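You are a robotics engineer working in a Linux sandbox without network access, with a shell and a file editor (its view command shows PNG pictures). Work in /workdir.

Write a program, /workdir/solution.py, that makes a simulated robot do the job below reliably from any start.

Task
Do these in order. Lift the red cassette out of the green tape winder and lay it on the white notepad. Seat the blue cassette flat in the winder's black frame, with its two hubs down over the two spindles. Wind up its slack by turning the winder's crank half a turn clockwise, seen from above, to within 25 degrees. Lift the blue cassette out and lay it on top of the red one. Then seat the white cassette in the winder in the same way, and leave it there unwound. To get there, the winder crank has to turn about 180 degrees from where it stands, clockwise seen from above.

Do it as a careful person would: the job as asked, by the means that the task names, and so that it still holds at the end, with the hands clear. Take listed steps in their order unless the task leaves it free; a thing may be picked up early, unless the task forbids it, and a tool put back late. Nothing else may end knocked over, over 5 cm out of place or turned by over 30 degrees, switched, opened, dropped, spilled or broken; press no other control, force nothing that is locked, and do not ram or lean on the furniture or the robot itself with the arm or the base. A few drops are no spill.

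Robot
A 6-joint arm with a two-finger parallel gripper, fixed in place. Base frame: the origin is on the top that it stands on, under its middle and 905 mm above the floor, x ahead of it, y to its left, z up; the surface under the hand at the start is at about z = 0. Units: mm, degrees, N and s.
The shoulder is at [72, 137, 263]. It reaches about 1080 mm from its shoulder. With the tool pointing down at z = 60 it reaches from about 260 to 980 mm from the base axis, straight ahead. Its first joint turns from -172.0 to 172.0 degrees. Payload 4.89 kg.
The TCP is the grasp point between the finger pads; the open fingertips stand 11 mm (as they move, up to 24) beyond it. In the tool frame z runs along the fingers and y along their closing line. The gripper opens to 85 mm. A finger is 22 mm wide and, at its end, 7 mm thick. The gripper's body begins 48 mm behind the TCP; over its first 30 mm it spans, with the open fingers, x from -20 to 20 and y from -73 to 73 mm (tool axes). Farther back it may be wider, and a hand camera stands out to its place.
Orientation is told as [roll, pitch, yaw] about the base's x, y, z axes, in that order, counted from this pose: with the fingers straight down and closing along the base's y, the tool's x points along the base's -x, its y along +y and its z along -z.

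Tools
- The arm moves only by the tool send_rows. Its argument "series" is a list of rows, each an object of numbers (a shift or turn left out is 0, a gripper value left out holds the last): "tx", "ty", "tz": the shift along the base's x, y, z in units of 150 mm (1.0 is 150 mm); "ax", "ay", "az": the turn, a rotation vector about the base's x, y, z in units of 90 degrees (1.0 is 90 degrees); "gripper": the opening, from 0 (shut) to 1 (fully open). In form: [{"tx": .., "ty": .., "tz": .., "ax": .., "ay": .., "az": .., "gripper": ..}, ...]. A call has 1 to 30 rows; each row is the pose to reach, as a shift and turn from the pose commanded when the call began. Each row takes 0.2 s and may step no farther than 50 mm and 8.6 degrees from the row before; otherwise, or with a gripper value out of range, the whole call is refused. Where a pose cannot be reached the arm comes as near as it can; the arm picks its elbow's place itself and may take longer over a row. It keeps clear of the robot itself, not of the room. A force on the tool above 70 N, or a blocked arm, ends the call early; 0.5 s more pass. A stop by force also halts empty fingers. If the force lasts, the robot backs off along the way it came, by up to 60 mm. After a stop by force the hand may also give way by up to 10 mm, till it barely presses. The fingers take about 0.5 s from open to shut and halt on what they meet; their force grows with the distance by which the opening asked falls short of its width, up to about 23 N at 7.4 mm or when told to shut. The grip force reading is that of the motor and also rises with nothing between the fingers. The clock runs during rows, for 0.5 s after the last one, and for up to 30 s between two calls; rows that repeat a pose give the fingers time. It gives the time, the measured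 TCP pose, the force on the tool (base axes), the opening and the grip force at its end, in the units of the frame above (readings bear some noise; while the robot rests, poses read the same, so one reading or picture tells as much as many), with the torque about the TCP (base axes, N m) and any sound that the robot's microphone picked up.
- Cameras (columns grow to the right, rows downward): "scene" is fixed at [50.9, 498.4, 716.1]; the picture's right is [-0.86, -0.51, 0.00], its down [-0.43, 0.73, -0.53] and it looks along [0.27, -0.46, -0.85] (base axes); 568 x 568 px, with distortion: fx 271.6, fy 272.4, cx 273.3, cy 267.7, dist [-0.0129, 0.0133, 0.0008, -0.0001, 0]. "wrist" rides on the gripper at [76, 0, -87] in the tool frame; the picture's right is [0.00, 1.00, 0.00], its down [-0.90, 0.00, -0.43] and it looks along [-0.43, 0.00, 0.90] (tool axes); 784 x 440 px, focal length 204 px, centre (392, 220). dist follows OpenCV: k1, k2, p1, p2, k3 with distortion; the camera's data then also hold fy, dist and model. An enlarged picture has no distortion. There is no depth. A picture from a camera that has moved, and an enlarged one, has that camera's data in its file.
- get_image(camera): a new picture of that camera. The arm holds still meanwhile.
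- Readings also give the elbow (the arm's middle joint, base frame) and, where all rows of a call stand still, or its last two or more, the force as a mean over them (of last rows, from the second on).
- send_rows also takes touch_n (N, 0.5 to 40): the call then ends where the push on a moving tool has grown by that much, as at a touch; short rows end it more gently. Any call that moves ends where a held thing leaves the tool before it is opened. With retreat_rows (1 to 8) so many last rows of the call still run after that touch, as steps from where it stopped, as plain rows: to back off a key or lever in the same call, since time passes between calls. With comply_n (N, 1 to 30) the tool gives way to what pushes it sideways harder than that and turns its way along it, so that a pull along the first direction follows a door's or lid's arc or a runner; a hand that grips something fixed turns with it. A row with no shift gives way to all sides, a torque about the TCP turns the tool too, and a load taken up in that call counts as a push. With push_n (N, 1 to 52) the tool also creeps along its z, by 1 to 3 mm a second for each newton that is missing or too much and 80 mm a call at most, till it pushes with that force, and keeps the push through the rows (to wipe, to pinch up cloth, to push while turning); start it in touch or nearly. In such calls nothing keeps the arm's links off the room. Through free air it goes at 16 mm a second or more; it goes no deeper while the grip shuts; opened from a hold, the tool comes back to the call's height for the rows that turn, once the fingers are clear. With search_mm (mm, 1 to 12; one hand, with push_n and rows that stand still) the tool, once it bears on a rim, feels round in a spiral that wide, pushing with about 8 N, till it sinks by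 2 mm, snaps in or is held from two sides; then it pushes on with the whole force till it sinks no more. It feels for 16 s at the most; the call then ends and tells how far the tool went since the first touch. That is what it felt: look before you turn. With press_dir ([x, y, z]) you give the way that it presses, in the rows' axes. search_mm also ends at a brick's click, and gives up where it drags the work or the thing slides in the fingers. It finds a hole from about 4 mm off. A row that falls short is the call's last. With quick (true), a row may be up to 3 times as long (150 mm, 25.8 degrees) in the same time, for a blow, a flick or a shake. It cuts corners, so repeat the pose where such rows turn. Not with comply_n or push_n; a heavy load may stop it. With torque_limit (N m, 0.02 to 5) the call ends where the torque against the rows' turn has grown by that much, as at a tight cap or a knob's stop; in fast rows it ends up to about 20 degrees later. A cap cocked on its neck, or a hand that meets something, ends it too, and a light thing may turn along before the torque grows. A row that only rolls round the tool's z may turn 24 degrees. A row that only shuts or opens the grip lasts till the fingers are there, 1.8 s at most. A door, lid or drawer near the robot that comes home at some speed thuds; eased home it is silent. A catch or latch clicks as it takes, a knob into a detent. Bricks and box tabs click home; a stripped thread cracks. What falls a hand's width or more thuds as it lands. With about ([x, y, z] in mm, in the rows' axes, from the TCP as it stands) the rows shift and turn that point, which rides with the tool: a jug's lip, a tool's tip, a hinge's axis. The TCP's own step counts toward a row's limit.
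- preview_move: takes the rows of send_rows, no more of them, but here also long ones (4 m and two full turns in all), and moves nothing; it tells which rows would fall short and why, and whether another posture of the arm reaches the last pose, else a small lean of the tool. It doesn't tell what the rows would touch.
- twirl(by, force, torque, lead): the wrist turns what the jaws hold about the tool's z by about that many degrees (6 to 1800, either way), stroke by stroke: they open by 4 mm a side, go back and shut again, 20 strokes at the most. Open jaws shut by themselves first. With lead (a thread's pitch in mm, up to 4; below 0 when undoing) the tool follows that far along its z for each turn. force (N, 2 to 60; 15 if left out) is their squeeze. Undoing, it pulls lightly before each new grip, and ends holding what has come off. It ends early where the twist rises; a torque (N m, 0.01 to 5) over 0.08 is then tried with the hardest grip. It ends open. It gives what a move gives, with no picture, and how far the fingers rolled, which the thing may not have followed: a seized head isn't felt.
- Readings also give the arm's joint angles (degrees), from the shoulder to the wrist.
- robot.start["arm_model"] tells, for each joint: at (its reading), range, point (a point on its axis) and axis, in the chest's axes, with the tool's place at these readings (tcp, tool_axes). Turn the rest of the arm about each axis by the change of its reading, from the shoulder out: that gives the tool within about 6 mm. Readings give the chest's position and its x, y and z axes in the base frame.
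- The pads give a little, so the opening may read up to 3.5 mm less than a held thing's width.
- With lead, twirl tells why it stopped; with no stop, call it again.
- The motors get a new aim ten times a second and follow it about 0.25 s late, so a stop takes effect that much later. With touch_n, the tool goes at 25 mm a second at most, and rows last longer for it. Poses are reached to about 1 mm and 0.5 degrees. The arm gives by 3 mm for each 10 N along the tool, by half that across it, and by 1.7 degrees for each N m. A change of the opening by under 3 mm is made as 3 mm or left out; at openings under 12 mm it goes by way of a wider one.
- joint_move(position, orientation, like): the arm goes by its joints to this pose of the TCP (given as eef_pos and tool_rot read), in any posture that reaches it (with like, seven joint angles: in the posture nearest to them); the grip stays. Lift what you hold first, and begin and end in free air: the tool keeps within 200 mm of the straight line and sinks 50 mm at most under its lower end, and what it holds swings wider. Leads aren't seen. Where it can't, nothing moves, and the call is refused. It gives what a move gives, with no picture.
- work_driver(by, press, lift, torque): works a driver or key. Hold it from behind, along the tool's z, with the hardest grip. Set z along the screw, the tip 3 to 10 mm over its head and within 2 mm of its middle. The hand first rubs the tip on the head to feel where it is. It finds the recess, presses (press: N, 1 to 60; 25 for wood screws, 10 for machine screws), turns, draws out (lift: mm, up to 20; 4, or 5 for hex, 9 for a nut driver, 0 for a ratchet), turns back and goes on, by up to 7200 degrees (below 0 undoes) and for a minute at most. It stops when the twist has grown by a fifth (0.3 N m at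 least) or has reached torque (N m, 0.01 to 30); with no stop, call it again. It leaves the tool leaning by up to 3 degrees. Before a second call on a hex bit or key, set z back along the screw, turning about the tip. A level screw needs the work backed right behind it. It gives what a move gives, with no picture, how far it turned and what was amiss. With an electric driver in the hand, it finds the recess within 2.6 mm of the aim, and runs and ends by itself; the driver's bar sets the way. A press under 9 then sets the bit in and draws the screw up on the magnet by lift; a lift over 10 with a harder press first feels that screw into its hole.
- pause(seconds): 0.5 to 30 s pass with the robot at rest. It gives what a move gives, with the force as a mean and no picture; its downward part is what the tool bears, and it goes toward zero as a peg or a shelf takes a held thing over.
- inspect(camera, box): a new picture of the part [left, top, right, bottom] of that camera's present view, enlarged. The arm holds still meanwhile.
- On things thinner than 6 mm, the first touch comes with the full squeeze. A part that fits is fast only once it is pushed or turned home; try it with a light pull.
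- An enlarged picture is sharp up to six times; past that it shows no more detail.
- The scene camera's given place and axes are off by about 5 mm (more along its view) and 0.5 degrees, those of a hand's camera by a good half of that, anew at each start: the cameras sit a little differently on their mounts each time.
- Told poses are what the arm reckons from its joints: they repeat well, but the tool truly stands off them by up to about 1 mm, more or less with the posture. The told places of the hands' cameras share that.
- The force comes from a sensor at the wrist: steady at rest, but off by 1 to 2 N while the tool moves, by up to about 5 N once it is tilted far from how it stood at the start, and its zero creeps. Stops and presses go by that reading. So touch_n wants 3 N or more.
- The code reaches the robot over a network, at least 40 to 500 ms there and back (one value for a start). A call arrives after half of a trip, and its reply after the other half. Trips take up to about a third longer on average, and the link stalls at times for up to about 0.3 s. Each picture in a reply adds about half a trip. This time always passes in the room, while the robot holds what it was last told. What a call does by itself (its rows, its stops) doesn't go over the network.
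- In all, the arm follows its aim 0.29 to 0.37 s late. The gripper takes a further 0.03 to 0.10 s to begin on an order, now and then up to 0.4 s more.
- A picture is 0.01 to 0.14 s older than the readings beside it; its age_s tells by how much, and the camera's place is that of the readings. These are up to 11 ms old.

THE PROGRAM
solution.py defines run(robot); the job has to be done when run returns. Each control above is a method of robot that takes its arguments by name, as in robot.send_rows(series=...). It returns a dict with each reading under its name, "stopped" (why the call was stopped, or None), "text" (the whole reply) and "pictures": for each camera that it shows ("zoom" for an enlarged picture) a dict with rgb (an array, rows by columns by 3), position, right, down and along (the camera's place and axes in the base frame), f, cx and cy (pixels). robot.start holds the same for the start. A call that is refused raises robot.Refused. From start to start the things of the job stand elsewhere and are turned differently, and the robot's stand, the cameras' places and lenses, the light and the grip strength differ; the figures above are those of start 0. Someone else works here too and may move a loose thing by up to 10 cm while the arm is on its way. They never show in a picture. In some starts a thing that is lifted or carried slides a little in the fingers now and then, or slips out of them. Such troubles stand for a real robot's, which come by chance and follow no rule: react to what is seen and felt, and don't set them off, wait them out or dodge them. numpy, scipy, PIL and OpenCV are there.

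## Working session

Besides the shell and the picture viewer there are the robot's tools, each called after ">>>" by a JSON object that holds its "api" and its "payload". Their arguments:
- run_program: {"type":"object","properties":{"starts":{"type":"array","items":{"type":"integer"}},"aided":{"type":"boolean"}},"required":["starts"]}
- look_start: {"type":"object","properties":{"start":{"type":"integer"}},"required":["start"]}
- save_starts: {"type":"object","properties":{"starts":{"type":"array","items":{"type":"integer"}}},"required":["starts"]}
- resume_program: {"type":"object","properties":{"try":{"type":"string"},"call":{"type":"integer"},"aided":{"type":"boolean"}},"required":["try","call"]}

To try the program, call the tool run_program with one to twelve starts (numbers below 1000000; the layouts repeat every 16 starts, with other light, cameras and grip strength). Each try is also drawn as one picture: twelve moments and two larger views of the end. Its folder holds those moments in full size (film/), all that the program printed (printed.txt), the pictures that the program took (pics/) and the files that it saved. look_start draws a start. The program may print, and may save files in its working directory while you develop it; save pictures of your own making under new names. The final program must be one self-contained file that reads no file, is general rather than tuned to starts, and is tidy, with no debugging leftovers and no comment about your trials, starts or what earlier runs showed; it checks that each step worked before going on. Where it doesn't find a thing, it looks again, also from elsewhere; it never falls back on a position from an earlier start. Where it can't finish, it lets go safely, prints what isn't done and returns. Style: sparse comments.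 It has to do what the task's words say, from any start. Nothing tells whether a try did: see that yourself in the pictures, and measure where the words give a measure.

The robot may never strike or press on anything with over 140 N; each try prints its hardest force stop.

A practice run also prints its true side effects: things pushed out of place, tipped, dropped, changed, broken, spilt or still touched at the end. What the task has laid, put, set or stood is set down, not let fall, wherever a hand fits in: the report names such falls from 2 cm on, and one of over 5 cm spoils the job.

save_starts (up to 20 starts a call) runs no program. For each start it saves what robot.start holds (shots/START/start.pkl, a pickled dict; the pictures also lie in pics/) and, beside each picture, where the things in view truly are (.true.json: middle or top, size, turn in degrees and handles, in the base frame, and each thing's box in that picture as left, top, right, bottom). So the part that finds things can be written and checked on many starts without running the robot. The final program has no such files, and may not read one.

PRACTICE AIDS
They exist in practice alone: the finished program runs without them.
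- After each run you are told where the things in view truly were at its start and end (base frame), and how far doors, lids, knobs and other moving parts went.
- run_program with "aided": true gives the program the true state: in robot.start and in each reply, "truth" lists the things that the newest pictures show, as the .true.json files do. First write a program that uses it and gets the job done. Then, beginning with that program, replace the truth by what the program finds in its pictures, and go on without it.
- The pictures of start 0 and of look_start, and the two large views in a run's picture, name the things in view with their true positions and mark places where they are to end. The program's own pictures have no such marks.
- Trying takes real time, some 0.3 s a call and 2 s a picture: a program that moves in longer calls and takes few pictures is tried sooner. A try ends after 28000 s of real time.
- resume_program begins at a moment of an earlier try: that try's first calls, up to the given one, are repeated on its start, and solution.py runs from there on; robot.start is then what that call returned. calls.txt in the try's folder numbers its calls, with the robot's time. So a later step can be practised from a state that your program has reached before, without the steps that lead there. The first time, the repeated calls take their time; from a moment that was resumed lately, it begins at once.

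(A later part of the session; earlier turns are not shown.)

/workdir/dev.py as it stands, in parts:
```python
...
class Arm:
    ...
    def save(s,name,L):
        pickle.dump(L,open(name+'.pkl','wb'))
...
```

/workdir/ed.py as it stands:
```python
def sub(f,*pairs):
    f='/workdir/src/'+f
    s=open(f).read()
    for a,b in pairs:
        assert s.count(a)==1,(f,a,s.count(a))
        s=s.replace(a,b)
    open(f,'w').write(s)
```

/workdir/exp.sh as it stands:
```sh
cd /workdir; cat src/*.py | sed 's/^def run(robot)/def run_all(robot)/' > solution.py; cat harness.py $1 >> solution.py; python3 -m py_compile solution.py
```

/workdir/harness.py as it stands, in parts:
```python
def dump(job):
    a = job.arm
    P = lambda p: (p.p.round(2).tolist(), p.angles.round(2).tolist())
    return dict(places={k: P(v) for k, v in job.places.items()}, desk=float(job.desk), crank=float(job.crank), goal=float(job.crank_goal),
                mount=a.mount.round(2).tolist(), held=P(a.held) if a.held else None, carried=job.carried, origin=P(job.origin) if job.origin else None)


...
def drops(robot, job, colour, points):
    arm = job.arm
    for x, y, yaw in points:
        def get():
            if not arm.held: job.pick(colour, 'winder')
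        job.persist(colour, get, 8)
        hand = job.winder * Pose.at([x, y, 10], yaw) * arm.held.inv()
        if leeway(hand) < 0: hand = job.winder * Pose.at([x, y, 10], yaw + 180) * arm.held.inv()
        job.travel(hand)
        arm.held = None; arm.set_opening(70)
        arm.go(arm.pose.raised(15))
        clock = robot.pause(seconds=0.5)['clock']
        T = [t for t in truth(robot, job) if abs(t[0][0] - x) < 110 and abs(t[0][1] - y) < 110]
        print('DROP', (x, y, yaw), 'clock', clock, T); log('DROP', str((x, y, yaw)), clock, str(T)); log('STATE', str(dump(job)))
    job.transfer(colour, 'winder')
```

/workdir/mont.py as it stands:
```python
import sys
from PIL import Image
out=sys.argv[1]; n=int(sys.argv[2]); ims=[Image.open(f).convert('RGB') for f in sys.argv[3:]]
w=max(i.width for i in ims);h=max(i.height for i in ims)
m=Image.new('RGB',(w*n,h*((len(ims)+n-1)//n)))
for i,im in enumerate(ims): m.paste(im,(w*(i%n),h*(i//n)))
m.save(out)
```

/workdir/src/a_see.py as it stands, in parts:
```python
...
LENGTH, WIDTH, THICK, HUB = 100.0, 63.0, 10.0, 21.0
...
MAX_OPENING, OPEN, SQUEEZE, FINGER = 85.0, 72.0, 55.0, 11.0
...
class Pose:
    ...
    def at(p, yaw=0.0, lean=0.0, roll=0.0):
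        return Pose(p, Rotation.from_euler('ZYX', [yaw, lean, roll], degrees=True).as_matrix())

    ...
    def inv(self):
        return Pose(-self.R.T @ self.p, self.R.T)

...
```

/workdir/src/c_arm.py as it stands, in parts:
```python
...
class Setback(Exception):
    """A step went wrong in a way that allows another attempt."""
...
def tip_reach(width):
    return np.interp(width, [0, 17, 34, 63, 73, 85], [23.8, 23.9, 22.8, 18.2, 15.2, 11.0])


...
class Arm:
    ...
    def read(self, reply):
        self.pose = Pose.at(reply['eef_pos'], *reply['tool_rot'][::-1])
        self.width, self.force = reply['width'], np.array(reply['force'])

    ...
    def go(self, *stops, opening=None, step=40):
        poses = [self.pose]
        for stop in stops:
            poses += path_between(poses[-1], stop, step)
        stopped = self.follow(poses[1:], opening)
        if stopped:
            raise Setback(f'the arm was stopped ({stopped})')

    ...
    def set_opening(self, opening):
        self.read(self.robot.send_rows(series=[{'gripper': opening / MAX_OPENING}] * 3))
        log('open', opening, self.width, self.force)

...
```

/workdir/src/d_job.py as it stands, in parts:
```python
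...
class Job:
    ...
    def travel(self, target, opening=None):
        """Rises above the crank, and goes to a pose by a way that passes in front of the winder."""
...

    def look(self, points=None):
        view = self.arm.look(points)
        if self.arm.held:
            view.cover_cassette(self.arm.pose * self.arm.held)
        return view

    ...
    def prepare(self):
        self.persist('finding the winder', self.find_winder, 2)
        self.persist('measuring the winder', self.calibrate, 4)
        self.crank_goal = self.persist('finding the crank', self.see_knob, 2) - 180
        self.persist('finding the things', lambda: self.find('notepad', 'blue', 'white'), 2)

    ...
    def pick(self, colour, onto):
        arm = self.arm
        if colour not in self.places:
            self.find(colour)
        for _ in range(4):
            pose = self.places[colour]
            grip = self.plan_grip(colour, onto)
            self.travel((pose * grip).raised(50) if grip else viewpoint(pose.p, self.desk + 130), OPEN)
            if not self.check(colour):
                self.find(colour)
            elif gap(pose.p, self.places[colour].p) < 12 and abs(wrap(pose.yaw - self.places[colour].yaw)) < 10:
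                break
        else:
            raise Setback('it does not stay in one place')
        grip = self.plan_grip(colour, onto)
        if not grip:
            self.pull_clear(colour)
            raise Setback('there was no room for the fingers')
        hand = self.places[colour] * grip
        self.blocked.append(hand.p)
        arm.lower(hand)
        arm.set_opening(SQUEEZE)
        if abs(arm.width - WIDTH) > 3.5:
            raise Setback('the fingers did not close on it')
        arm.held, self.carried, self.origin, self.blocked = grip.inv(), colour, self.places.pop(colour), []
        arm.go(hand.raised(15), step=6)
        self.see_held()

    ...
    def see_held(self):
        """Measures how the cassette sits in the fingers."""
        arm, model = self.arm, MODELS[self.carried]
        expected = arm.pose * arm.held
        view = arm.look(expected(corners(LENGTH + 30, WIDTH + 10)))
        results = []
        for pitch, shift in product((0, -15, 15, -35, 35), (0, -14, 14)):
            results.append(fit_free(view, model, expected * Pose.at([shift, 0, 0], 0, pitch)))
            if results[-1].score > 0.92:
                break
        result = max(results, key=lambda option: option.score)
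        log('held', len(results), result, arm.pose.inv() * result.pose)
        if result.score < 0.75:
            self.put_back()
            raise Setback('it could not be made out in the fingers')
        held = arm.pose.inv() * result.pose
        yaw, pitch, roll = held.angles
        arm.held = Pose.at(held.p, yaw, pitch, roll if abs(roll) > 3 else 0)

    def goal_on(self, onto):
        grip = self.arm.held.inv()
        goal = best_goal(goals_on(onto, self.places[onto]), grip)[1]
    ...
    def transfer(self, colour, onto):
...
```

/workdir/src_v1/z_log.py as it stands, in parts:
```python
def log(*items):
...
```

View /workdir/runs/020_start3/film.png

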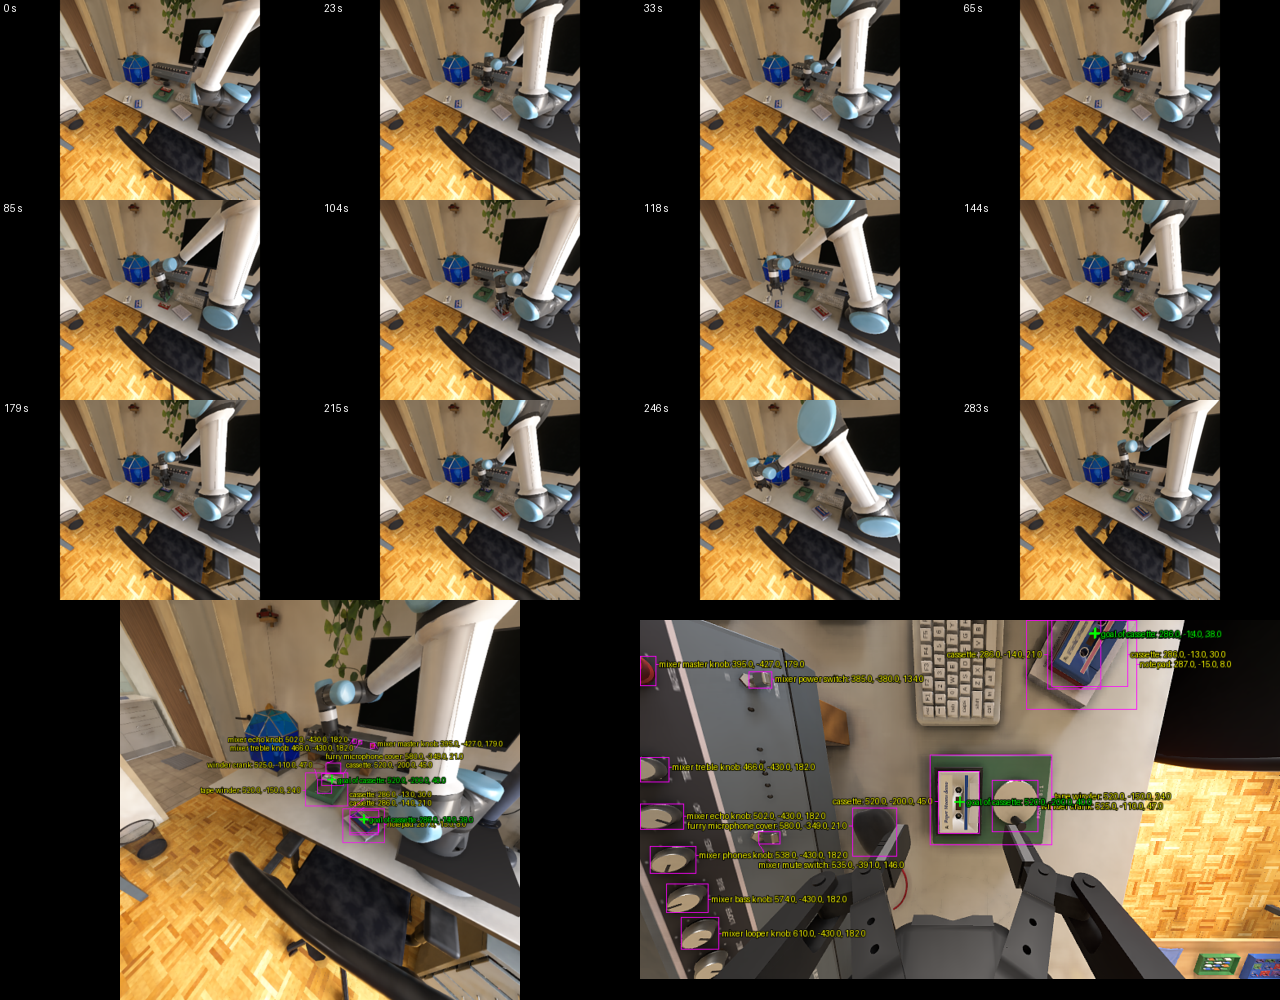

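```bash
cd /workdir; grep -n -i "stop\|force" runs/020_start3/calls.txt | cut -c1-300 | head; sed -n 88,104p runs/020_start3/calls.txt | cut -c1-300; cat runs/020_start3/printed.txt; ls runs/020_start3/pics | head -70 | tr '\n' ' '
```

```text
88 170.6 s send_rows
89 172.1 s send_rows
90 172.3 s inspect
91 179.2 s send_rows
92 181.6 s send_rows
93 181.8 s inspect
94 183.2 s send_rows
95 186.4 s send_rows
96 187.3 s send_rows
97 189.1 s send_rows
98 189.3 s inspect
99 194.0 s send_rows
100 194.1 s inspect
101 197.9 s send_rows
102 202.1 s send_rows
103 203.7 s send_rows
104 206.3 s send_rows
red cassette: it slipped out of the fingers
blue cassette: it could not be made out in the fingers
All steps are done.
000_scene.json 000_scene.png 000_wrist.json 000_wrist.png 001_wrist.json 001_wrist.png 002_scene.json 002_scene.png 004_zoom.json 004_zoom.png 008_zoom.json 008_zoom.png 011_zoom.json 011_zoom.png 013_zoom.json 013_zoom.png 020_zoom.json 020_zoom.png 022_zoom.json 022_zoom.png 023_wrist.json 023_wrist.png 024_zoom.json 024_zoom.png 027_wrist.json 027_wrist.png 028_zoom.json 028_zoom.png 031_wrist.json 031_wrist.png 032_zoom.json 032_zoom.png 035_zoom.json 035_zoom.png 041_zoom.json 041_zoom.png 046_wrist.json 046_wrist.png 047_zoom.json 047_zoom.png 050_zoom.json 050_zoom.png 056_zoom.json 056_zoom.png 059_zoom.json 059_zoom.png 060_zoom.json 060_zoom.png 065_zoom.json 065_zoom.png 068_zoom.json 068_zoom.png 072_zoom.json 072_zoom.png 075_zoom.json 075_zoom.png 081_zoom.json 081_zoom.png 084_zoom.json 084_zoom.png 085_zoom.json 085_zoom.png 089_zoom.json 089_zoom.png 093_zoom.json 093_zoom.png 096_zoom.json 096_zoom.png 098_zoom.json 098_zoom.png 
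```

```bash
cd /workdir; ls runs/020_start3/pics | sed -n 66,90p | tr '\n' ' '; cd runs/020_start3/pics; python3 /workdir/mont.py /workdir/tmp/m.png 3 $(ls 1[01]*_zoom.png | head -6); python3 -c "
from PIL import Image
im=Image.open('/workdir/tmp/m.png'); print(im.size); im.thumbnail((1500,1500)); im.save('/workdir/tmp/m.png')"
```

```text
093_zoom.png 096_zoom.json 096_zoom.png 098_zoom.json 098_zoom.png 110_zoom.json 110_zoom.png 114_zoom.json 114_zoom.png 120_zoom.json 120_zoom.png 122_zoom.json 122_zoom.png 131_zoom.json 131_zoom.png 137_zoom.json 137_zoom.png 139_zoom.json 139_zoom.png 140_zoom.json 140_zoom.png 145_zoom.json 145_zoom.png 148_zoom.json 148_zoom.png (2352, 440)
```

View /workdir/tmp/m.png

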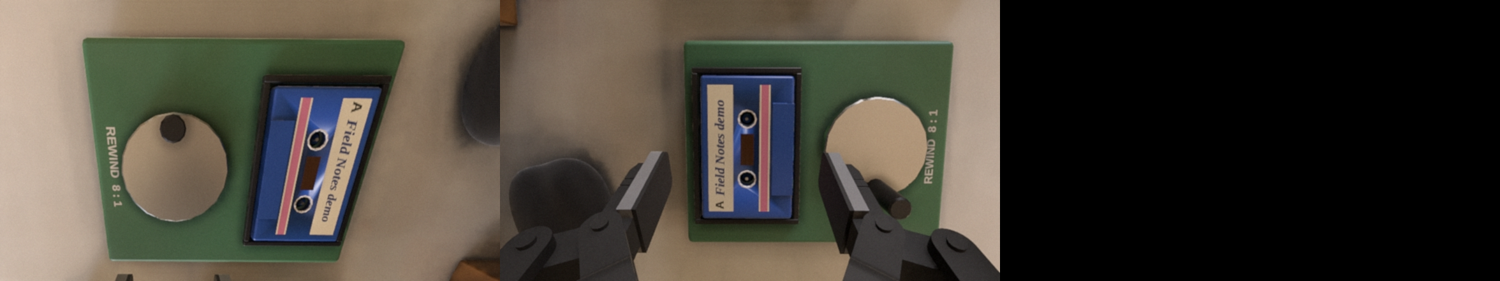

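```bash
cd /workdir; cat > solution.py <<'E'
def run(robot):
    print(robot.start['text'])
    r = robot.send_rows(series=[{'gripper': 55/85}]*3)
    print(r['text'])
    r = robot.send_rows(series=[{'gripper': 55/85}]*3)
    print(r['text'])
E
```

```text
(no output)
```

>>> {"api": "resume_program", "payload": {"try": "020_start3", "call": 95, "aided": true}}

```text
start 3: the program ran to its end; ended at 189 s after 2 calls; force stops 1, the hardest at 70 N; side effects: drawer cassette is still touched; picture: runs/021_start3/film.png
truly, at the start (base frame, mm): cassette middle [520.0, -200.0, 45.0], turned 180.0 degrees; notepad middle [287.0, -15.0, 8.0], turned -27.0 degrees; cassette middle [663.0, 91.0, 5.0], turned 128.0 degrees; winder tape well top [520.0, -200.0, 40.0], turned 180.0 degrees; winder crank middle [515.0, -110.0, 47.0], turned to 0.0 degrees (shut 0.0, open 360.0); cassette middle [802.0, 96.0, 5.0], turned -56.0 degrees; mixer master knob middle [395.0, -427.0, 179.0], turned to 0.0 degrees (shut 0.0, open 270.0); mixer power switch middle [385.0, -380.0, 134.0], turned to -0.0 degrees (shut 0.0, open 48.0); mixer treble knob middle [466.0, -430.0, 182.0], turned to 135.0 degrees (shut 0.0, open 270.0); mixer echo knob middle [502.0, -430.0, 182.0], turned to 0.0 degrees (shut 0.0, open 270.0); monitor screen middle [190.0, -464.0, 436.0], turned to -0.0 degrees (shut 0.0, open 15.0); mixer mute switch middle [535.0, -391.0, 146.0], turned to -0.0 degrees (shut 0.0, open 48.0); wooden block middle [400.0, -470.0, 34.0], turned 180.0 degrees; card reader middle [180.0, -380.0, 20.0], turned -180.0 degrees; card reader copy button middle [140.0, -362.0, 31.0], slid to -0.0 (shut 0.0, open 4.0); computer keyboard middle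 [215.0, -200.0, 13.0], turned 180.0 degrees
truly, at the end (base frame, mm): cassette middle [286.0, -14.0, 21.0], turned 153.0 degrees; notepad middle [287.0, -15.0, 8.0], turned -27.0 degrees; cassette middle [520.0, -200.0, 45.0], turned 180.0 degrees; winder tape well top [520.0, -200.0, 40.0], turned 180.0 degrees; winder crank middle [525.0, -110.0, 47.0], turned to 178.7 degrees (shut 0.0, open 360.0); cassette middle [802.0, 96.0, 5.0], turned -56.0 degrees; tape winder middle [520.0, -150.0, 24.0], turned 180.0 degrees; furry microphone cover middle [580.0, -349.0, 21.0]; red patch lead middle [694.0, -341.0, 2.0]; mixer echo knob middle [502.0, -430.0, 182.0], turned to 0.0 degrees (shut 0.0, open 270.0); mixer treble knob middle [466.0, -430.0, 182.0], turned to 135.0 degrees (shut 0.0, open 270.0); mixer master knob middle [395.0, -427.0, 179.0], turned to 0.0 degrees (shut 0.0, open 270.0); desk mixer middle [585.0, -470.0, 130.0], turned -180.0 degrees; wooden block middle [400.0, -470.0, 34.0], turned 180.0 degrees; computer keyboard middle [215.0, -200.0, 13.0], turned 180.0 degrees; portable drive middle [665.0, -470.0, 7.0], turned -175.0 degrees
truly, parts that move: winder crank turns from 0 (shut) to 360 (open) degrees: 0 at the start, -0.4 to 178.7 on the way, 178.7 at the end; mixer master knob turns from 0 (shut) to 270 (open) degrees: 0 at the start, 0 to 0 on the way, 0 at the end; mixer power switch turns from 0 (shut) to 48 (open) degrees: -0 at the start, -0 to -0 on the way, -0 at the end; mixer treble knob turns from 0 (shut) to 270 (open) degrees: 135 at the start, 135 to 135 on the way, 135 at the end; mixer echo knob turns from 0 (shut) to 270 (open) degrees: 0 at the start, 0 to 0 on the way, 0 at the end; monitor screen turns from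 0 (shut) to 15 (open) degrees: -0 at the start, -0 to -0 on the way, -0 at the end; mixer mute switch turns from 0 (shut) to 48 (open) degrees: -0 at the start, -0 to -0 on the way, -0 at the end; card reader copy button slides from 0 (shut) to 4 (open) mm: -0 at the start, -0 to -0 on the way, -0 at the end
clock: 186.4
eef_pos: [519.6, -199.5, 66.5]
tool_rot: [0.0, 19.7, -0.8]
force: [-1.1, 0.3, 0.9]
torque: [-0.06, -0.22, 0.06]
width: 72.0
finger_force: 0.1
joint angles: [-33.8, 30.9, 0.0, 110.0, 124.2, 100.5, -31.4]
elbow: [246.1, -116.1, 627.8]
joints allow a turn about the tool's z of: [200.0, -140.0]
chest position: [0.0, 0.2, 263.0]
chest axes: [[1.0, 0.0, 0.0], [0.0, 1.0, 0.0], [0.0, 0.0, 1.0]]
clock: 187.3
eef_pos: [519.8, -199.4, 67.0]
tool_rot: [0.1, 19.7, -0.8]
force: [-0.9, -0.2, 2.1]
mean force: [-1.21, 0.63, 4.96]
torque: [-0.03, -0.22, 0.03]
width: 62.7
finger_force: 16.8
joint angles: [-33.8, 30.9, 0.0, 110.0, 124.1, 100.5, -31.4]
elbow: [245.1, -115.2, 628.0]
joints allow a turn about the tool's z of: [200.0, -140.0]
chest position: [0.0, 0.2, 263.0]
chest axes: [[1.0, 0.0, 0.0], [0.0, 1.0, 0.0], [0.0, 0.0, 1.0]]
stops so far: 1, the hardest at 70 N
stopped in row 1: the force on the tool passed its limit at 70 N (the readings are from after the stop); the commanded pose is now the measured one
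clock: 189.1
eef_pos: [519.8, -199.1, 67.1]
tool_rot: [0.1, 19.7, -0.8]
force: [-1.3, -0.3, 1.6]
mean force: [-0.99, -0.13, 1.47]
torque: [0.0, -0.26, 0.05]
width: 62.7
finger_force: 23.3
joint angles: [-33.8, 30.9, 0.0, 109.9, 124.1, 100.5, -31.4]
elbow: [245.1, -115.2, 628.0]
joints allow a turn about the tool's z of: [200.0, -140.0]
chest position: [0.0, 0.2, 263.0]
chest axes: [[1.0, 0.0, 0.0], [0.0, 1.0, 0.0], [0.0, 0.0, 1.0]]
stops so far: 1, the hardest at 70 N
```

```bash
cd /workdir; cat > solution.py <<'E'
def run(robot):
    import numpy as np
    z0 = robot.start['eef_pos'][2]
    def move(dz, g=None):
        r = robot.send_rows(series=[{'tz': dz/150, **({'gripper': g/85} if g else {})}]*2)
        return r
    z = 0
    for dz in (0.5, 0, -0.5, -1, -1.5):
        for mode, seq in (('fast', [55]*3), ('slow', [68.5, 65, 61.5, 58, 55, 55])):
            out = []
            for k in range(4):
                r = robot.send_rows(series=[{'gripper': 72/85}]*2)
                r = move(z0 + dz - r['eef_pos'][2]) if k == 0 else r
                t = r['clock']; zz = r['eef_pos'][2]
                r = robot.send_rows(series=[{'gripper': g/85} for g in seq])
                out.append('z%.1f F%.1f g%.0f t%.1f %s' % (zz, r['force'][2], r['finger_force'], r['clock'] - t, (r['stopped'] or '')[45:75]))
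            print(dz, mode, ' | '.join(out))
    robot.send_rows(series=[{'gripper': 72/85}]*2)
E
```

```text
(no output)
```

>>> {"api": "resume_program", "payload": {"try": "020_start3", "call": 95, "aided": true}}

```text
start 3: the program ran to its end; ended at 334 s after 91 calls; force stops 1, the hardest at 70 N; side effects: winder is still touched; picture: runs/022_start3/film.png
truly, at the start (base frame, mm): cassette middle [520.0, -200.0, 45.0], turned 180.0 degrees; notepad middle [287.0, -15.0, 8.0], turned -27.0 degrees; cassette middle [663.0, 91.0, 5.0], turned 128.0 degrees; winder tape well top [520.0, -200.0, 40.0], turned 180.0 degrees; winder crank middle [515.0, -110.0, 47.0], turned to 0.0 degrees (shut 0.0, open 360.0); cassette middle [802.0, 96.0, 5.0], turned -56.0 degrees; mixer master knob middle [395.0, -427.0, 179.0], turned to 0.0 degrees (shut 0.0, open 270.0); mixer power switch middle [385.0, -380.0, 134.0], turned to -0.0 degrees (shut 0.0, open 48.0); mixer treble knob middle [466.0, -430.0, 182.0], turned to 135.0 degrees (shut 0.0, open 270.0); mixer echo knob middle [502.0, -430.0, 182.0], turned to 0.0 degrees (shut 0.0, open 270.0); monitor screen middle [190.0, -464.0, 436.0], turned to -0.0 degrees (shut 0.0, open 15.0); mixer mute switch middle [535.0, -391.0, 146.0], turned to -0.0 degrees (shut 0.0, open 48.0); wooden block middle [400.0, -470.0, 34.0], turned 180.0 degrees; card reader middle [180.0, -380.0, 20.0], turned -180.0 degrees; card reader copy button middle [140.0, -362.0, 31.0], slid to -0.0 (shut 0.0, open 4.0); computer keyboard middle [215.0, -200.0, 13.0], turned 180.0 degrees
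truly, at the end (base frame, mm): cassette middle [286.0, -14.0, 21.0], turned 153.0 degrees; notepad middle [287.0, -15.0, 8.0], turned -27.0 degrees; cassette middle [520.0, -200.0, 45.0], turned 180.0 degrees; winder tape well top [521.0, -200.0, 40.0], turned 180.0 degrees; winder crank middle [525.0, -110.0, 47.0], turned to 178.7 degrees (shut 0.0, open 360.0); cassette middle [802.0, 96.0, 5.0], turned -56.0 degrees; tape winder middle [521.0, -150.0, 24.0], turned 180.0 degrees; furry microphone cover middle [580.0, -349.0, 21.0]; red patch lead middle [694.0, -341.0, 2.0]; mixer echo knob middle [502.0, -430.0, 182.0], turned to 0.0 degrees (shut 0.0, open 270.0); mixer treble knob middle [466.0, -430.0, 182.0], turned to 135.0 degrees (shut 0.0, open 270.0); mixer master knob middle [395.0, -427.0, 179.0], turned to 0.0 degrees (shut 0.0, open 270.0); desk mixer middle [585.0, -470.0, 130.0], turned -180.0 degrees; wooden block middle [400.0, -470.0, 34.0], turned 180.0 degrees; computer keyboard middle [215.0, -200.0, 13.0], turned 180.0 degrees; portable drive middle [665.0, -470.0, 7.0], turned -175.0 degrees
truly, parts that move: winder crank turns from 0 (shut) to 360 (open) degrees: 0 at the start, 0 to 178.7 on the way, 178.7 at the end; mixer master knob turns from 0 (shut) to 270 (open) degrees: 0 at the start, 0 to 0 on the way, 0 at the end; mixer power switch turns from 0 (shut) to 48 (open) degrees: -0 at the start, -0 to -0 on the way, -0 at the end; mixer treble knob turns from 0 (shut) to 270 (open) degrees: 135 at the start, 135 to 135 on the way, 135 at the end; mixer echo knob turns from 0 (shut) to 270 (open) degrees: 0 at the start, 0 to 0 on the way, 0 at the end; monitor screen turns from 0 (shut) to 15 (open) degrees: -0 at the start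, -0 to -0 on the way, -0 at the end; mixer mute switch turns from 0 (shut) to 48 (open) degrees: -0 at the start, -0 to -0 on the way, -0 at the end; card reader copy button slides from 0 (shut) to 4 (open) mm: -0 at the start, -0 to -0 on the way, -0 at the end
0.5 fast z66.5 F2.5 g17 t0.9 d its limit at 70 N (the readi | z67.0 F0.9 g24 t2.2  | z67.2 F1.1 g24 t2.2  | z67.4 F0.9 g23 t1.6 
0.5 slow z66.4 F0.6 g24 t2.2  | z66.1 F-0.1 g23 t2.0  | z66.1 F1.1 g23 t2.0  | z66.3 F1.4 g23 t2.0 
0 fast z67.0 F0.5 g23 t1.6  | z67.1 F0.9 g24 t1.6  | z67.3 F1.0 g24 t2.2  | z67.4 F3.5 g23 t1.6 
0 slow z66.8 F0.0 g23 t2.2  | z67.2 F0.4 g24 t2.0  | z67.5 F3.0 g23 t2.0  | z66.5 F0.4 g23 t2.1 
-0.5 fast z66.0 F3.2 g24 t2.2  | z67.1 F1.0 g24 t2.2  | z67.2 F1.1 g23 t2.2  | z67.3 F1.5 g24 t2.1 
-0.5 slow z64.4 F12.4 g23 t2.3  | z67.1 F0.6 g23 t2.1  | z67.2 F0.8 g23 t2.1  | z67.4 F0.5 g23 t2.2 
-1 fast z63.5 F5.9 g24 t1.4  | z63.2 F0.5 g20 t1.4  | z63.1 F1.0 g19 t1.4  | z63.1 F1.3 g19 t1.3 
-1 slow z63.2 F0.0 g21 t2.3  | z65.1 F5.4 g23 t2.0  | z67.0 F0.8 g23 t2.0  | z67.1 F0.6 g23 t1.9 
-1.5 fast z63.8 F4.3 g23 t1.4  | z62.6 F1.1 g24 t1.4  | z62.5 F0.8 g24 t1.3  | z62.4 F1.6 g25 t1.4 
-1.5 slow z62.5 F-6.3 g24 t2.0  | z62.4 F1.1 g24 t2.5  | z62.4 F1.1 g24 t2.0  | z62.4 F1.2 g24 t3.6
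```

```bash
cd /workdir; grep -n -B12 -A14 SETBACK runs/020_start5/log.txt | cut -c1-190; echo; grep -n -B4 -A8 SETBACK runs/020_start7/log.txt | cut -c1-170
```

```text
44-resting [-0.1 -0.3 0.3][0.3 -0.2 0.1]
45-open 72.00 72.10 [-0.9 -0.3 0.7]
46-rows 9 [307.1 -180.2 99.9][-13.6 14.3 -0.2] [-0.1 0.1 0.1] 72.10  76.80
47-sight red 1.89 [306.9 -179.8 24.8][166.9 0.0 0.0]
48-pad s1.00 v0.93 [306.9 -180.5 15.1][166.6 -0.1 0.1]
49-lies red [0.0 -0.3 0.0][0.3 0.0 0.0]
50-grip [0.0 0.0 14.9][0.0 15.0 0.0] -43.47
51-rows 10 [454.2 -315.7 116.7][-22.2 15.1 0.1] [-0.5 0.5 0.6] 72.10  79.80
52-sight blue 1.88 [454.6 -315.9 8.8][-22.0 0.0 0.0]
53-grip [0.0 0.0 14.9][0.0 15.0 0.0] -43.46
54-rows 2 [455.1 -316.1 117.1][-21.7 15.1 -0.0] [-1.0 0.5 0.5] 72.10  81.30
55-rows 20 [454.1 -315.9 26.4][-22.2 15.0 -0.1] [-0.2 0.1 2.2] 72.10 stopped in row 20: the force on the tool changed by as much as was asked; t 86.10
56:SETBACK something was in the way
57-open 81.10 80.80 [-0.1 0.2 0.8]
58-rows 9 [454.1 -315.7 96.7][-22.2 15.0 -0.1] [-0.5 -0.2 -0.3] 80.80  90.10
59-grip [20.0 0.0 14.9][0.0 15.0 0.0] -23.51
60-rows 3 [472.6 -323.4 116.5][-22.2 15.1 -0.1] [-0.5 0.7 0.9] 72.10  91.50
61-sight blue 1.88 [428.4 -368.8 8.8][-19.2 0.0 0.0]
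62-grip [0.0 0.0 14.9][0.0 15.0 0.0] -42.94
63-rows 4 [428.7 -369.2 117.1][-19.0 14.9 0.2] [-0.4 0.2 0.3] 72.10  93.40
64-sight blue 1.89 [428.4 -368.8 8.8][-19.1 0.0 0.0]
65-grip [0.0 0.0 14.9][0.0 15.0 0.0] -42.93
66-rows 2 [428.8 -369.1 117.1][-19.0 14.9 0.2] [-0.3 0.5 0.0] 72.10  94.90
67-rows 20 [428.2 -368.4 23.8][-19.1 15.3 -0.2] [-0.1 0.2 0.6] 72.10  99.60
68-open 55.00 62.70 [-0.3 -0.1 0.3]
69-rows 5 [428.2 -368.1 38.6][-19.1 14.8 -0.2] [-0.1 0.4 -0.4] 62.70  102.90
70-held 1 s1.00 v1.00 [428.7 -368.0 23.9][-19.1 -0.4 0.5] [4.2 0.3 -14.0][-0.1 -15.2 0.7]

97-open 55.00 62.90 [-0.6 -1.6 2.6]
98-rows 5 [520.1 -201.1 79.0][-0.1 15.1 -0.1] [-0.6 -0.1 -0.9] 62.90  156.30
99-held 1 s1.00 v1.00 [520.3 -201.4 62.0][179.9 -0.0 0.4] [4.6 -0.3 -16.3][180.0 15.1 0.3]
100-rows 20 [466.9 6.7 83.3][-5.0 15.0 -0.1] [-0.3 -0.9 0.3] 55.10 stopped in row 15: the held thing left the tool; the commanded pose is now  160.10
101:SETBACK it slipped out of the fingers
102-open 64.10 64.00 [-0.4 -0.7 -0.1]
103-rows 3 [466.7 6.8 97.6][-5.0 15.0 -0.1] [-0.7 -0.6 -0.1] 64.00  163.00
104-sight blue 1.60 [477.1 -2.2 14.0][179.4 -2.7 1.4]
105-sight blue 1.85 [478.0 -2.9 9.6][179.8 0.0 0.0]
106-grip [0.0 0.0 14.9][180.0 15.0 0.0] -46.71
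107-rows 3 [478.4 -3.0 117.8][-0.5 14.9 -0.1] [-0.8 -0.2 0.0] 72.20  165.80
108-sight blue 1.88 [478.0 -3.0 9.6][179.8 0.0 0.0]
109-grip [0.0 0.0 14.9][180.0 15.0 0.0] -46.71
--
112-open 55.00 62.90 [-0.7 -0.4 0.5]
113-rows 5 [478.1 -2.6 39.3][-0.5 14.9 -0.1] [-1.0 -0.2 -0.5] 62.90  175.20
114-held 1 s1.00 v1.00 [478.4 -2.7 24.7][179.4 -0.1 0.5] [4.1 -0.1 -14.1][179.9 14.8 0.3]
115-rows 10 [472.6 0.8 80.7][-2.9 14.9 -0.1] [-0.4 -0.3 0.2] 54.00 stopped in row 5: the held thing left the tool; the commanded pose is now t 176.90
116:SETBACK it slipped out of the fingers
117-open 63.00 63.30 [-0.4 -0.2 0.3]
118-rows 3 [472.8 0.5 97.6][-3.0 14.8 -0.1] [-0.6 -0.4 -0.2] 63.30  179.70
119-sight blue 1.61 [478.3 -2.5 14.2][179.7 -2.8 1.0]
120-sight blue 1.88 [479.1 -3.1 9.6][180.0 0.0 0.0]
121-grip [0.0 0.0 14.9][180.0 15.0 0.0] -46.70
122-rows 3 [478.9 -2.8 117.2][0.1 15.0 0.3] [-1.0 -0.2 0.2] 72.20  182.60
123-sight blue 1.88 [478.8 -2.6 9.6][180.0 0.0 0.0]
124-grip [0.0 0.0 14.9][180.0 15.0 0.0] -46.70
--
150-rows 2 [741.8 44.8 117.6][10.9 -15.3 0.3] [0.1 0.3 -0.4] 72.50  218.70
151-rows 20 [741.6 45.1 24.6][11.1 -15.1 -0.4] [0.3 0.3 0.2] 72.50  223.40
152-open 55.00 62.90 [-0.2 0.4 0.2]
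153-rows 5 [741.7 44.7 39.6][11.0 -14.8 0.0] [0.0 0.5 -1.0] 55.10 stopped in row 5: the held thing left the tool; the commanded pose is now t 226.30
154:SETBACK it slipped out of the fingers
155-open 64.10 64.40 [-0.2 0.6 -1.0]
156-rows 7 [741.7 44.7 97.9][11.0 -14.8 0.0] [0.2 0.4 -0.9] 64.40  230.00
157-sight white 1.62 [741.7 44.5 9.6][-169.0 0.0 0.0]
158-sight white 1.71 [741.6 44.6 9.6][-169.0 0.0 0.0]
159-grip [0.0 0.0 14.9][180.0 -15.0 0.0] -44.92
160-rows 3 [741.7 44.5 117.8][11.0 -15.0 0.0] [0.1 0.6 -0.8] 72.50  232.80
161-sight white 1.73 [741.3 44.5 9.6][-169.0 0.0 0.0]
162-grip [0.0 0.0 14.9][180.0 -15.0 0.0] -44.92
--
166-rows 5 [740.6 45.1 39.1][11.0 -15.0 0.0] [0.2 0.7 -1.2] 62.90  242.30
167-held 1 s0.98 v0.99 [740.8 45.1 24.0][-169.0 -0.2 0.1] [-3.7 -0.1 -14.7][180.0 -15.2 0.1]
168-rows 30 [519.1 -200.4 97.5][-0.2 -15.2 -0.1] [-0.1 0.5 -0.9] 62.50  249.20
169-rows 2 [519.0 -200.4 105.2][-0.2 -15.3 -0.1] [-0.2 1.0 -1.0] 54.00 stopped in row 1: the held thing left the tool; the commanded pose is now t 249.90
170:SETBACK it slipped out of the fingers
171-open 63.00 63.30 [-0.3 0.8 -0.9]
172-rows 2 [518.9 -200.2 115.2][-0.2 -15.2 -0.1] [-0.2 0.6 -1.2] 63.30  252.60
173-sight white 1.70 [517.1 -199.5 56.0][174.2 -0.4 0.7]
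174-sight white 1.74 [517.6 -199.4 55.4][174.2 -0.2 0.3]
175-grip [0.0 0.0 14.9][180.0 15.0 0.0] -47.46
176-rows 8 [518.1 -199.5 120.6][-5.8 15.2 -0.4] [-0.5 -0.6 -0.1] 72.20  258.20
177-sight white 1.77 [517.8 -199.4 55.2][174.2 -0.2 0.4]
178-grip [0.0 0.0 14.9][180.0 15.0 0.0] -47.46
```

```bash
cd /workdir; python3 - <<'E'
from ed import sub
sub('c_arm.py',("""    def look(self, points=None):
        \"\"\"A picture from the wrist""","""    def squeeze(self):
        \"\"\"Closes on a cassette in small steps, because the fingertips sink as they close.\"\"\"
        openings = [*np.arange(self.width - 3.5, SQUEEZE + 2, -3.5), SQUEEZE, SQUEEZE, SQUEEZE]
        reply = self.robot.send_rows(series=[{'gripper': float(width) / MAX_OPENING} for width in openings])
        self.read(reply)
        log('squeeze', self.width, self.force, reply['finger_force'], reply['stopped'])
        if reply['stopped'] or abs(self.width - WIDTH) > 3.5:
            raise Setback('the fingers did not close on it')

    def look(self, points=None):
        \"\"\"A picture from the wrist"""))
sub('d_job.py',("""        arm.set_opening(SQUEEZE)
        if abs(arm.width - WIDTH) > 3.5:
            raise Setback('the fingers did not close on it')
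""","""        arm.squeeze()
"""),
("""        held = arm.pose.inv() * result.pose
        yaw, pitch, roll = held.angles
""","""        held = arm.pose.inv() * result.pose
        if held.inv()([[x, 0, -tip_reach(WIDTH)] for x in (-FINGER, FINGER)])[:, 2].min() > 2:
            arm.held, self.places[self.carried] = None, result.pose
            raise Setback('it stayed behind')
        yaw, pitch, roll = held.angles
"""))
E
cat > e5.py <<'E'


def run(robot):
    job = Job(robot); arm = job.arm
    job.prepare()
    job.transfer('red', 'notepad')
    log('STATE', str(dump(job)))
    try:
        drops(robot, job, 'blue', [(-41, -90, 0), (-41, -140, 0), (-41, -150, 0), (-41, -158, 0), (-41, -166, 0), (-41, -174, 0), (-41, -180, 20), (-41, -160, 30)])
    except Stuck as s: print('STUCK', s)
E
python3 - <<'E'
s=open('/workdir/harness.py').read()
s=s.replace("hand = job.winder * Pose.at([x, y, 10], yaw) * arm.held.inv()","hand = job.winder * Pose.at([x, y, 26], yaw) * arm.held.inv()").replace("hand = job.winder * Pose.at([x, y, 10], yaw + 180)","hand = job.winder * Pose.at([x, y, 26], yaw + 180)")
s=s.replace("        job.travel(hand)\n","        job.travel(hand); arm.go(hand)\n")
open('/workdir/harness.py','w').write(s)
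E
sh exp.sh e5.py
```

```text
(no output)
```

>>> {"api": "run_program", "payload": {"starts": [0], "aided": true}}

```text
start 0: the program ran to its end; ended at 285 s after 100 calls; force stops 0; side effects: none; picture: runs/023_start0/film.png
truly, at the start (base frame, mm): cassette middle [520.0, -200.0, 45.0], turned 180.0 degrees; notepad middle [335.0, 51.0, 8.0], turned -21.0 degrees; cassette middle [555.0, 32.0, 5.0], turned 39.0 degrees; winder tape well top [520.0, -200.0, 40.0], turned 180.0 degrees; winder crank middle [515.0, -110.0, 47.0], turned to 0.0 degrees (shut 0.0, open 360.0); cassette middle [748.0, 73.0, 5.0], turned 109.0 degrees; tape winder middle [520.0, -150.0, 24.0], turned 180.0 degrees
truly, at the end (base frame, mm): cassette middle [335.0, 51.0, 21.0], turned 159.0 degrees; notepad middle [335.0, 51.0, 8.0], turned -21.0 degrees; cassette middle [558.0, -28.0, 32.0], turned -176.0 degrees; winder tape well top [520.0, -200.0, 40.0], turned -180.0 degrees; winder crank middle [515.0, -110.0, 47.0], turned to 0.0 degrees (shut 0.0, open 360.0); cassette middle [748.0, 73.0, 5.0], turned 109.0 degrees; computer keyboard middle [215.0, -200.0, 13.0], turned 180.0 degrees; tape winder middle [520.0, -150.0, 24.0], turned -180.0 degrees; card reader middle [180.0, -380.0, 20.0], turned -180.0 degrees; card reader copy button middle [140.0, -362.0, 31.0], slid to -0.0 (shut 0.0, open 4.0); furry microphone cover middle [580.0, -349.0, 21.0]; wooden block middle [400.0, -470.0, 34.0], turned 180.0 degrees; mixer looper knob middle [610.0, -430.0, 182.0], turned to 0.0 degrees (shut 0.0, open 270.0); mixer mic knob middle [646.0, -430.0, 182.0], turned to 0.0 degrees (shut 0.0, open 270.0); desk mixer middle [585.0,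 -470.0, 130.0], turned -180.0 degrees; red patch lead middle [694.0, -341.0, 2.0]
truly, parts that move: winder crank turns from 0 (shut) to 360 (open) degrees: 0 at the start, 0 to 0 on the way, 0 at the end; mixer mute switch turns from 0 (shut) to 48 (open) degrees: -0 at the start, -0 to -0 on the way, -0 at the end; mixer echo knob turns from 0 (shut) to 270 (open) degrees: 0 at the start, 0 to 0 on the way, 0 at the end; mixer phones knob turns from 0 (shut) to 270 (open) degrees: 67.5 at the start, 67.5 to 67.5 on the way, 67.5 at the end; mixer treble knob turns from 0 (shut) to 270 (open) degrees: 135 at the start, 135 to 135 on the way, 135 at the end; mixer bass knob turns from 0 (shut) to 270 (open) degrees: 135 at the start, 135 to 135 on the way, 135 at the end; mixer looper knob turns from 0 (shut) to 270 (open) degrees: 0 at the start, 0 to 0 on the way, 0 at the end; mixer master knob turns from 0 (shut) to 270 (open) degrees: 0 at the start, 0 to 0 on the way, 0 at the end
DROP (-41, -90, 0) clock 132.6 [([-47.0, -90.0, 10.0], 0, 10)]
DROP (-41, -140, 0) clock 165.7 [([-39.0, -172.0, -8.0], 4, 90)]
STUCK the blue cassette is nowhere to be seen
```

View /workdir/runs/023_start0/film.png

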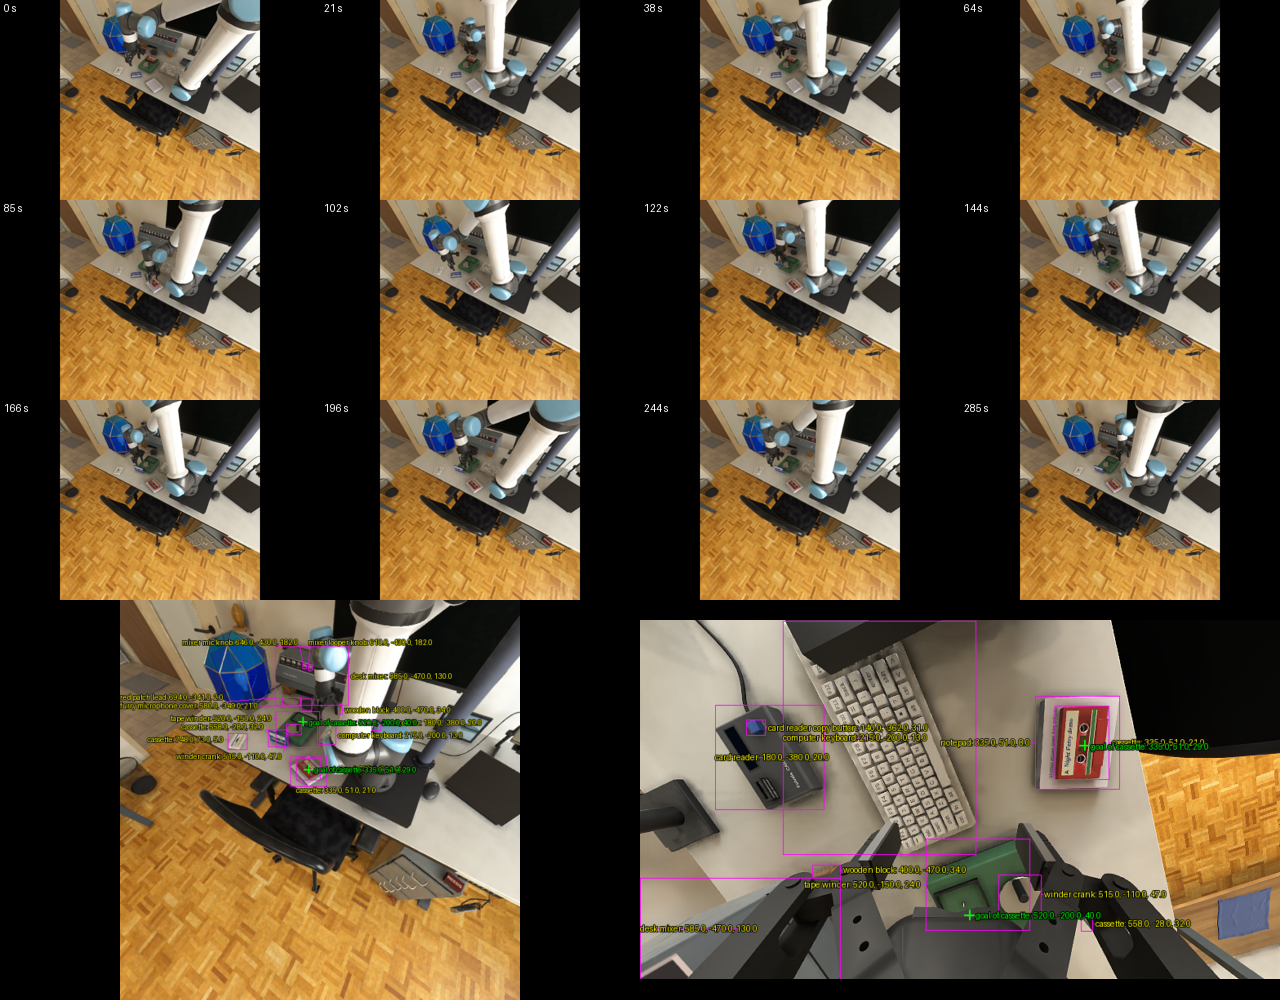

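```bash
cd /workdir; tail -42 runs/023_start0/log.txt | cut -c1-200; tail -32 runs/023_start0/calls.txt | tr '\n' ';'; ls runs/023_start0/pics | grep png | tail -22 | tr '\n' ' '
```

```text
sight blue 1.83 [566.1 -110.2 54.9][-179.8 -10.4 1.2]
grip [0.0 0.0 14.9][180.0 15.0 0.0] -47.72
rows 30 [568.2 -109.7 119.2][-18.3 24.6 -1.6] [0.6 0.6 -0.3] 73.30  143.80
rows 8 [568.5 -110.9 119.4][0.1 25.2 -1.1] [-0.2 -0.2 -1.1] 73.30  146.30
sight blue 1.84 [566.5 -110.5 54.6][-179.8 -9.8 0.4]
grip [0.0 0.0 14.9][180.0 15.0 0.0] -47.70
rows 2 [568.8 -109.5 119.4][-0.1 25.0 -0.3] [0.4 -0.2 -1.1] 73.30  148.70
rows 12 [569.5 -110.7 70.1][0.4 25.0 -0.3] [0.3 0.0 -0.3] 72.80  152.10
squeeze 62.70 [0.5 0.1 -0.1] 22.30 None
rows 5 [569.4 -110.5 83.8][-0.1 24.8 -0.7] [0.5 0.3 -1.4] 62.70  156.50
held 1 s1.00 v0.93 [566.7 -111.5 68.2][179.9 -9.8 0.2] [4.1 -0.8 -15.3][179.8 15.0 -0.5]
rows 6 [559.9 -59.3 122.8][0.2 15.0 0.1] [0.0 -0.5 -0.5] 62.70  159.30
rows 3 [560.5 -59.0 81.8][0.2 15.0 0.1] [0.4 -0.6 -0.3] 62.70  161.10
open 70 70.00 [0.5 -0.4 0.0]
rows 2 [560.8 -59.8 96.7][0.2 15.0 0.1] [0.2 0.6 -1.0] 70.00  164.30
DROP (-41, -140, 0) 165.70 [([-39.0, -172.0, -8.0], 4, 90)]
STATE {'places': {'winder': ([519.47, -200.25, 39.62], [179.99, 0.0, 0.0]), 'white': ([747.75, 72.95, 9.62], [108.87, 0.0, 0.0]), 'notepad': ([334.4, 50.53, 15.62], [158.89, 0.0, 0.0]), 'red': ([334.4
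sight blue 0.77 [553.9 -7.7 -39.5][3.6 -0.8 -37.6]
rows 7 [571.7 -60.7 229.8][-5.9 0.0 -0.3] [0.2 -0.2 -0.1] 85.10  176.00
sight blue 0.81 [817.7 -187.3 40.4][80.4 1.1 26.2]
rows 5 [531.0 30.3 229.8][3.1 -0.2 -0.0] [0.1 -0.9 -0.6] 85.10  185.70
sight blue 0.65 [403.2 163.7 23.9][57.4 59.2 55.1]
rows 7 [379.6 37.6 229.8][5.8 15.1 0.3] [0.8 0.2 -0.3] 85.10  195.60
sight blue 0.72 [222.8 155.7 58.2][-32.8 -49.4 4.6]
rows 14 [711.1 30.6 228.7][2.6 -0.1 -0.1] [0.4 -0.4 -0.2] 85.10  206.00
sight blue 0.95 [983.6 -83.6 81.1][-16.4 31.4 9.2]
rows 11 [530.7 -153.5 229.7][-16.2 0.1 0.1] [0.2 -0.1 0.2] 85.10  215.90
sight blue 0.80 [826.9 -214.7 50.2][84.4 -1.9 18.4]
rows 8 [363.2 -150.9 229.6][-22.7 15.2 -0.0] [0.2 0.3 0.2] 85.10  225.00
sight blue 0.60 [416.7 212.0 -3.4][-110.2 -23.3 26.7]
rows 10 [569.5 -60.6 169.2][-6.2 -0.2 -0.1] [-0.8 -0.6 0.1] 85.10  234.80
sight blue 0.79 [861.9 -193.9 6.4][81.3 0.1 21.2]
rows 5 [528.1 29.8 170.1][3.5 -0.1 0.1] [0.5 -0.5 0.3] 85.10  243.70
sight blue 0.67 [593.4 -65.6 3.6][-168.8 28.7 -8.3]
rows 8 [358.3 35.7 169.8][5.6 15.0 -0.1] [0.3 -0.1 0.0] 85.10  253.60
sight blue 0.69 [261.2 167.5 65.5][155.9 38.1 -1.9]
rows 15 [708.3 29.6 169.2][2.3 0.3 0.1] [-0.5 -0.7 -0.2] 85.10  264.70
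sight blue 0.66 [805.5 -235.9 45.5][30.2 39.6 7.2]
rows 11 [527.8 -152.1 169.6][-16.1 0.0 -0.1] [0.0 0.6 0.3] 85.10  275.00
sight blue 0.64 [619.6 -10.1 -8.0][-145.4 -47.3 -29.6]
rows 8 [344.0 -142.8 169.6][-22.7 14.8 0.1] [0.5 0.1 -0.9] 85.10  284.50
sight blue 0.74 [428.8 252.3 -1.7][-111.1 -28.8 20.4]
69 156.9 s inspect;70 159.3 s send_rows;71 161.1 s send_rows;72 162.9 s send_rows;73 164.3 s send_rows;74 165.7 s pause;75 166.1 s get_image;76 166.6 s get_image;77 176.0 s send_rows;78 176.4 s get_image;79 185.7 s send_rows;80 186.0 s get_image;81 195.6 s send_rows;82 195.9 s get_image;83 206.0 s send_rows;84 206.4 s get_image;85 215.9 s send_rows;86 216.2 s get_image;87 225.0 s send_rows;88 225.4 s get_image;89 234.8 s send_rows;90 235.2 s get_image;91 243.7 s send_rows;92 244.0 s get_image;93 253.6 s send_rows;94 253.9 s get_image;95 264.7 s send_rows;96 265.1 s get_image;97 275.0 s send_rows;98 275.3 s get_image;99 284.5 s send_rows;100 284.8 s get_image;059_zoom.png 061_zoom.png 068_zoom.png 077_scene.png 078_wrist.png 079_zoom.png 083_zoom.png 089_zoom.png 096_scene.png 097_wrist.png 100_wrist.png 103_wrist.png 106_wrist.png 109_wrist.png 111_wrist.png 114_wrist.png 116_wrist.png 119_wrist.png 121_wrist.png 124_wrist.png 126_wrist.png 129_wrist.png 
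```

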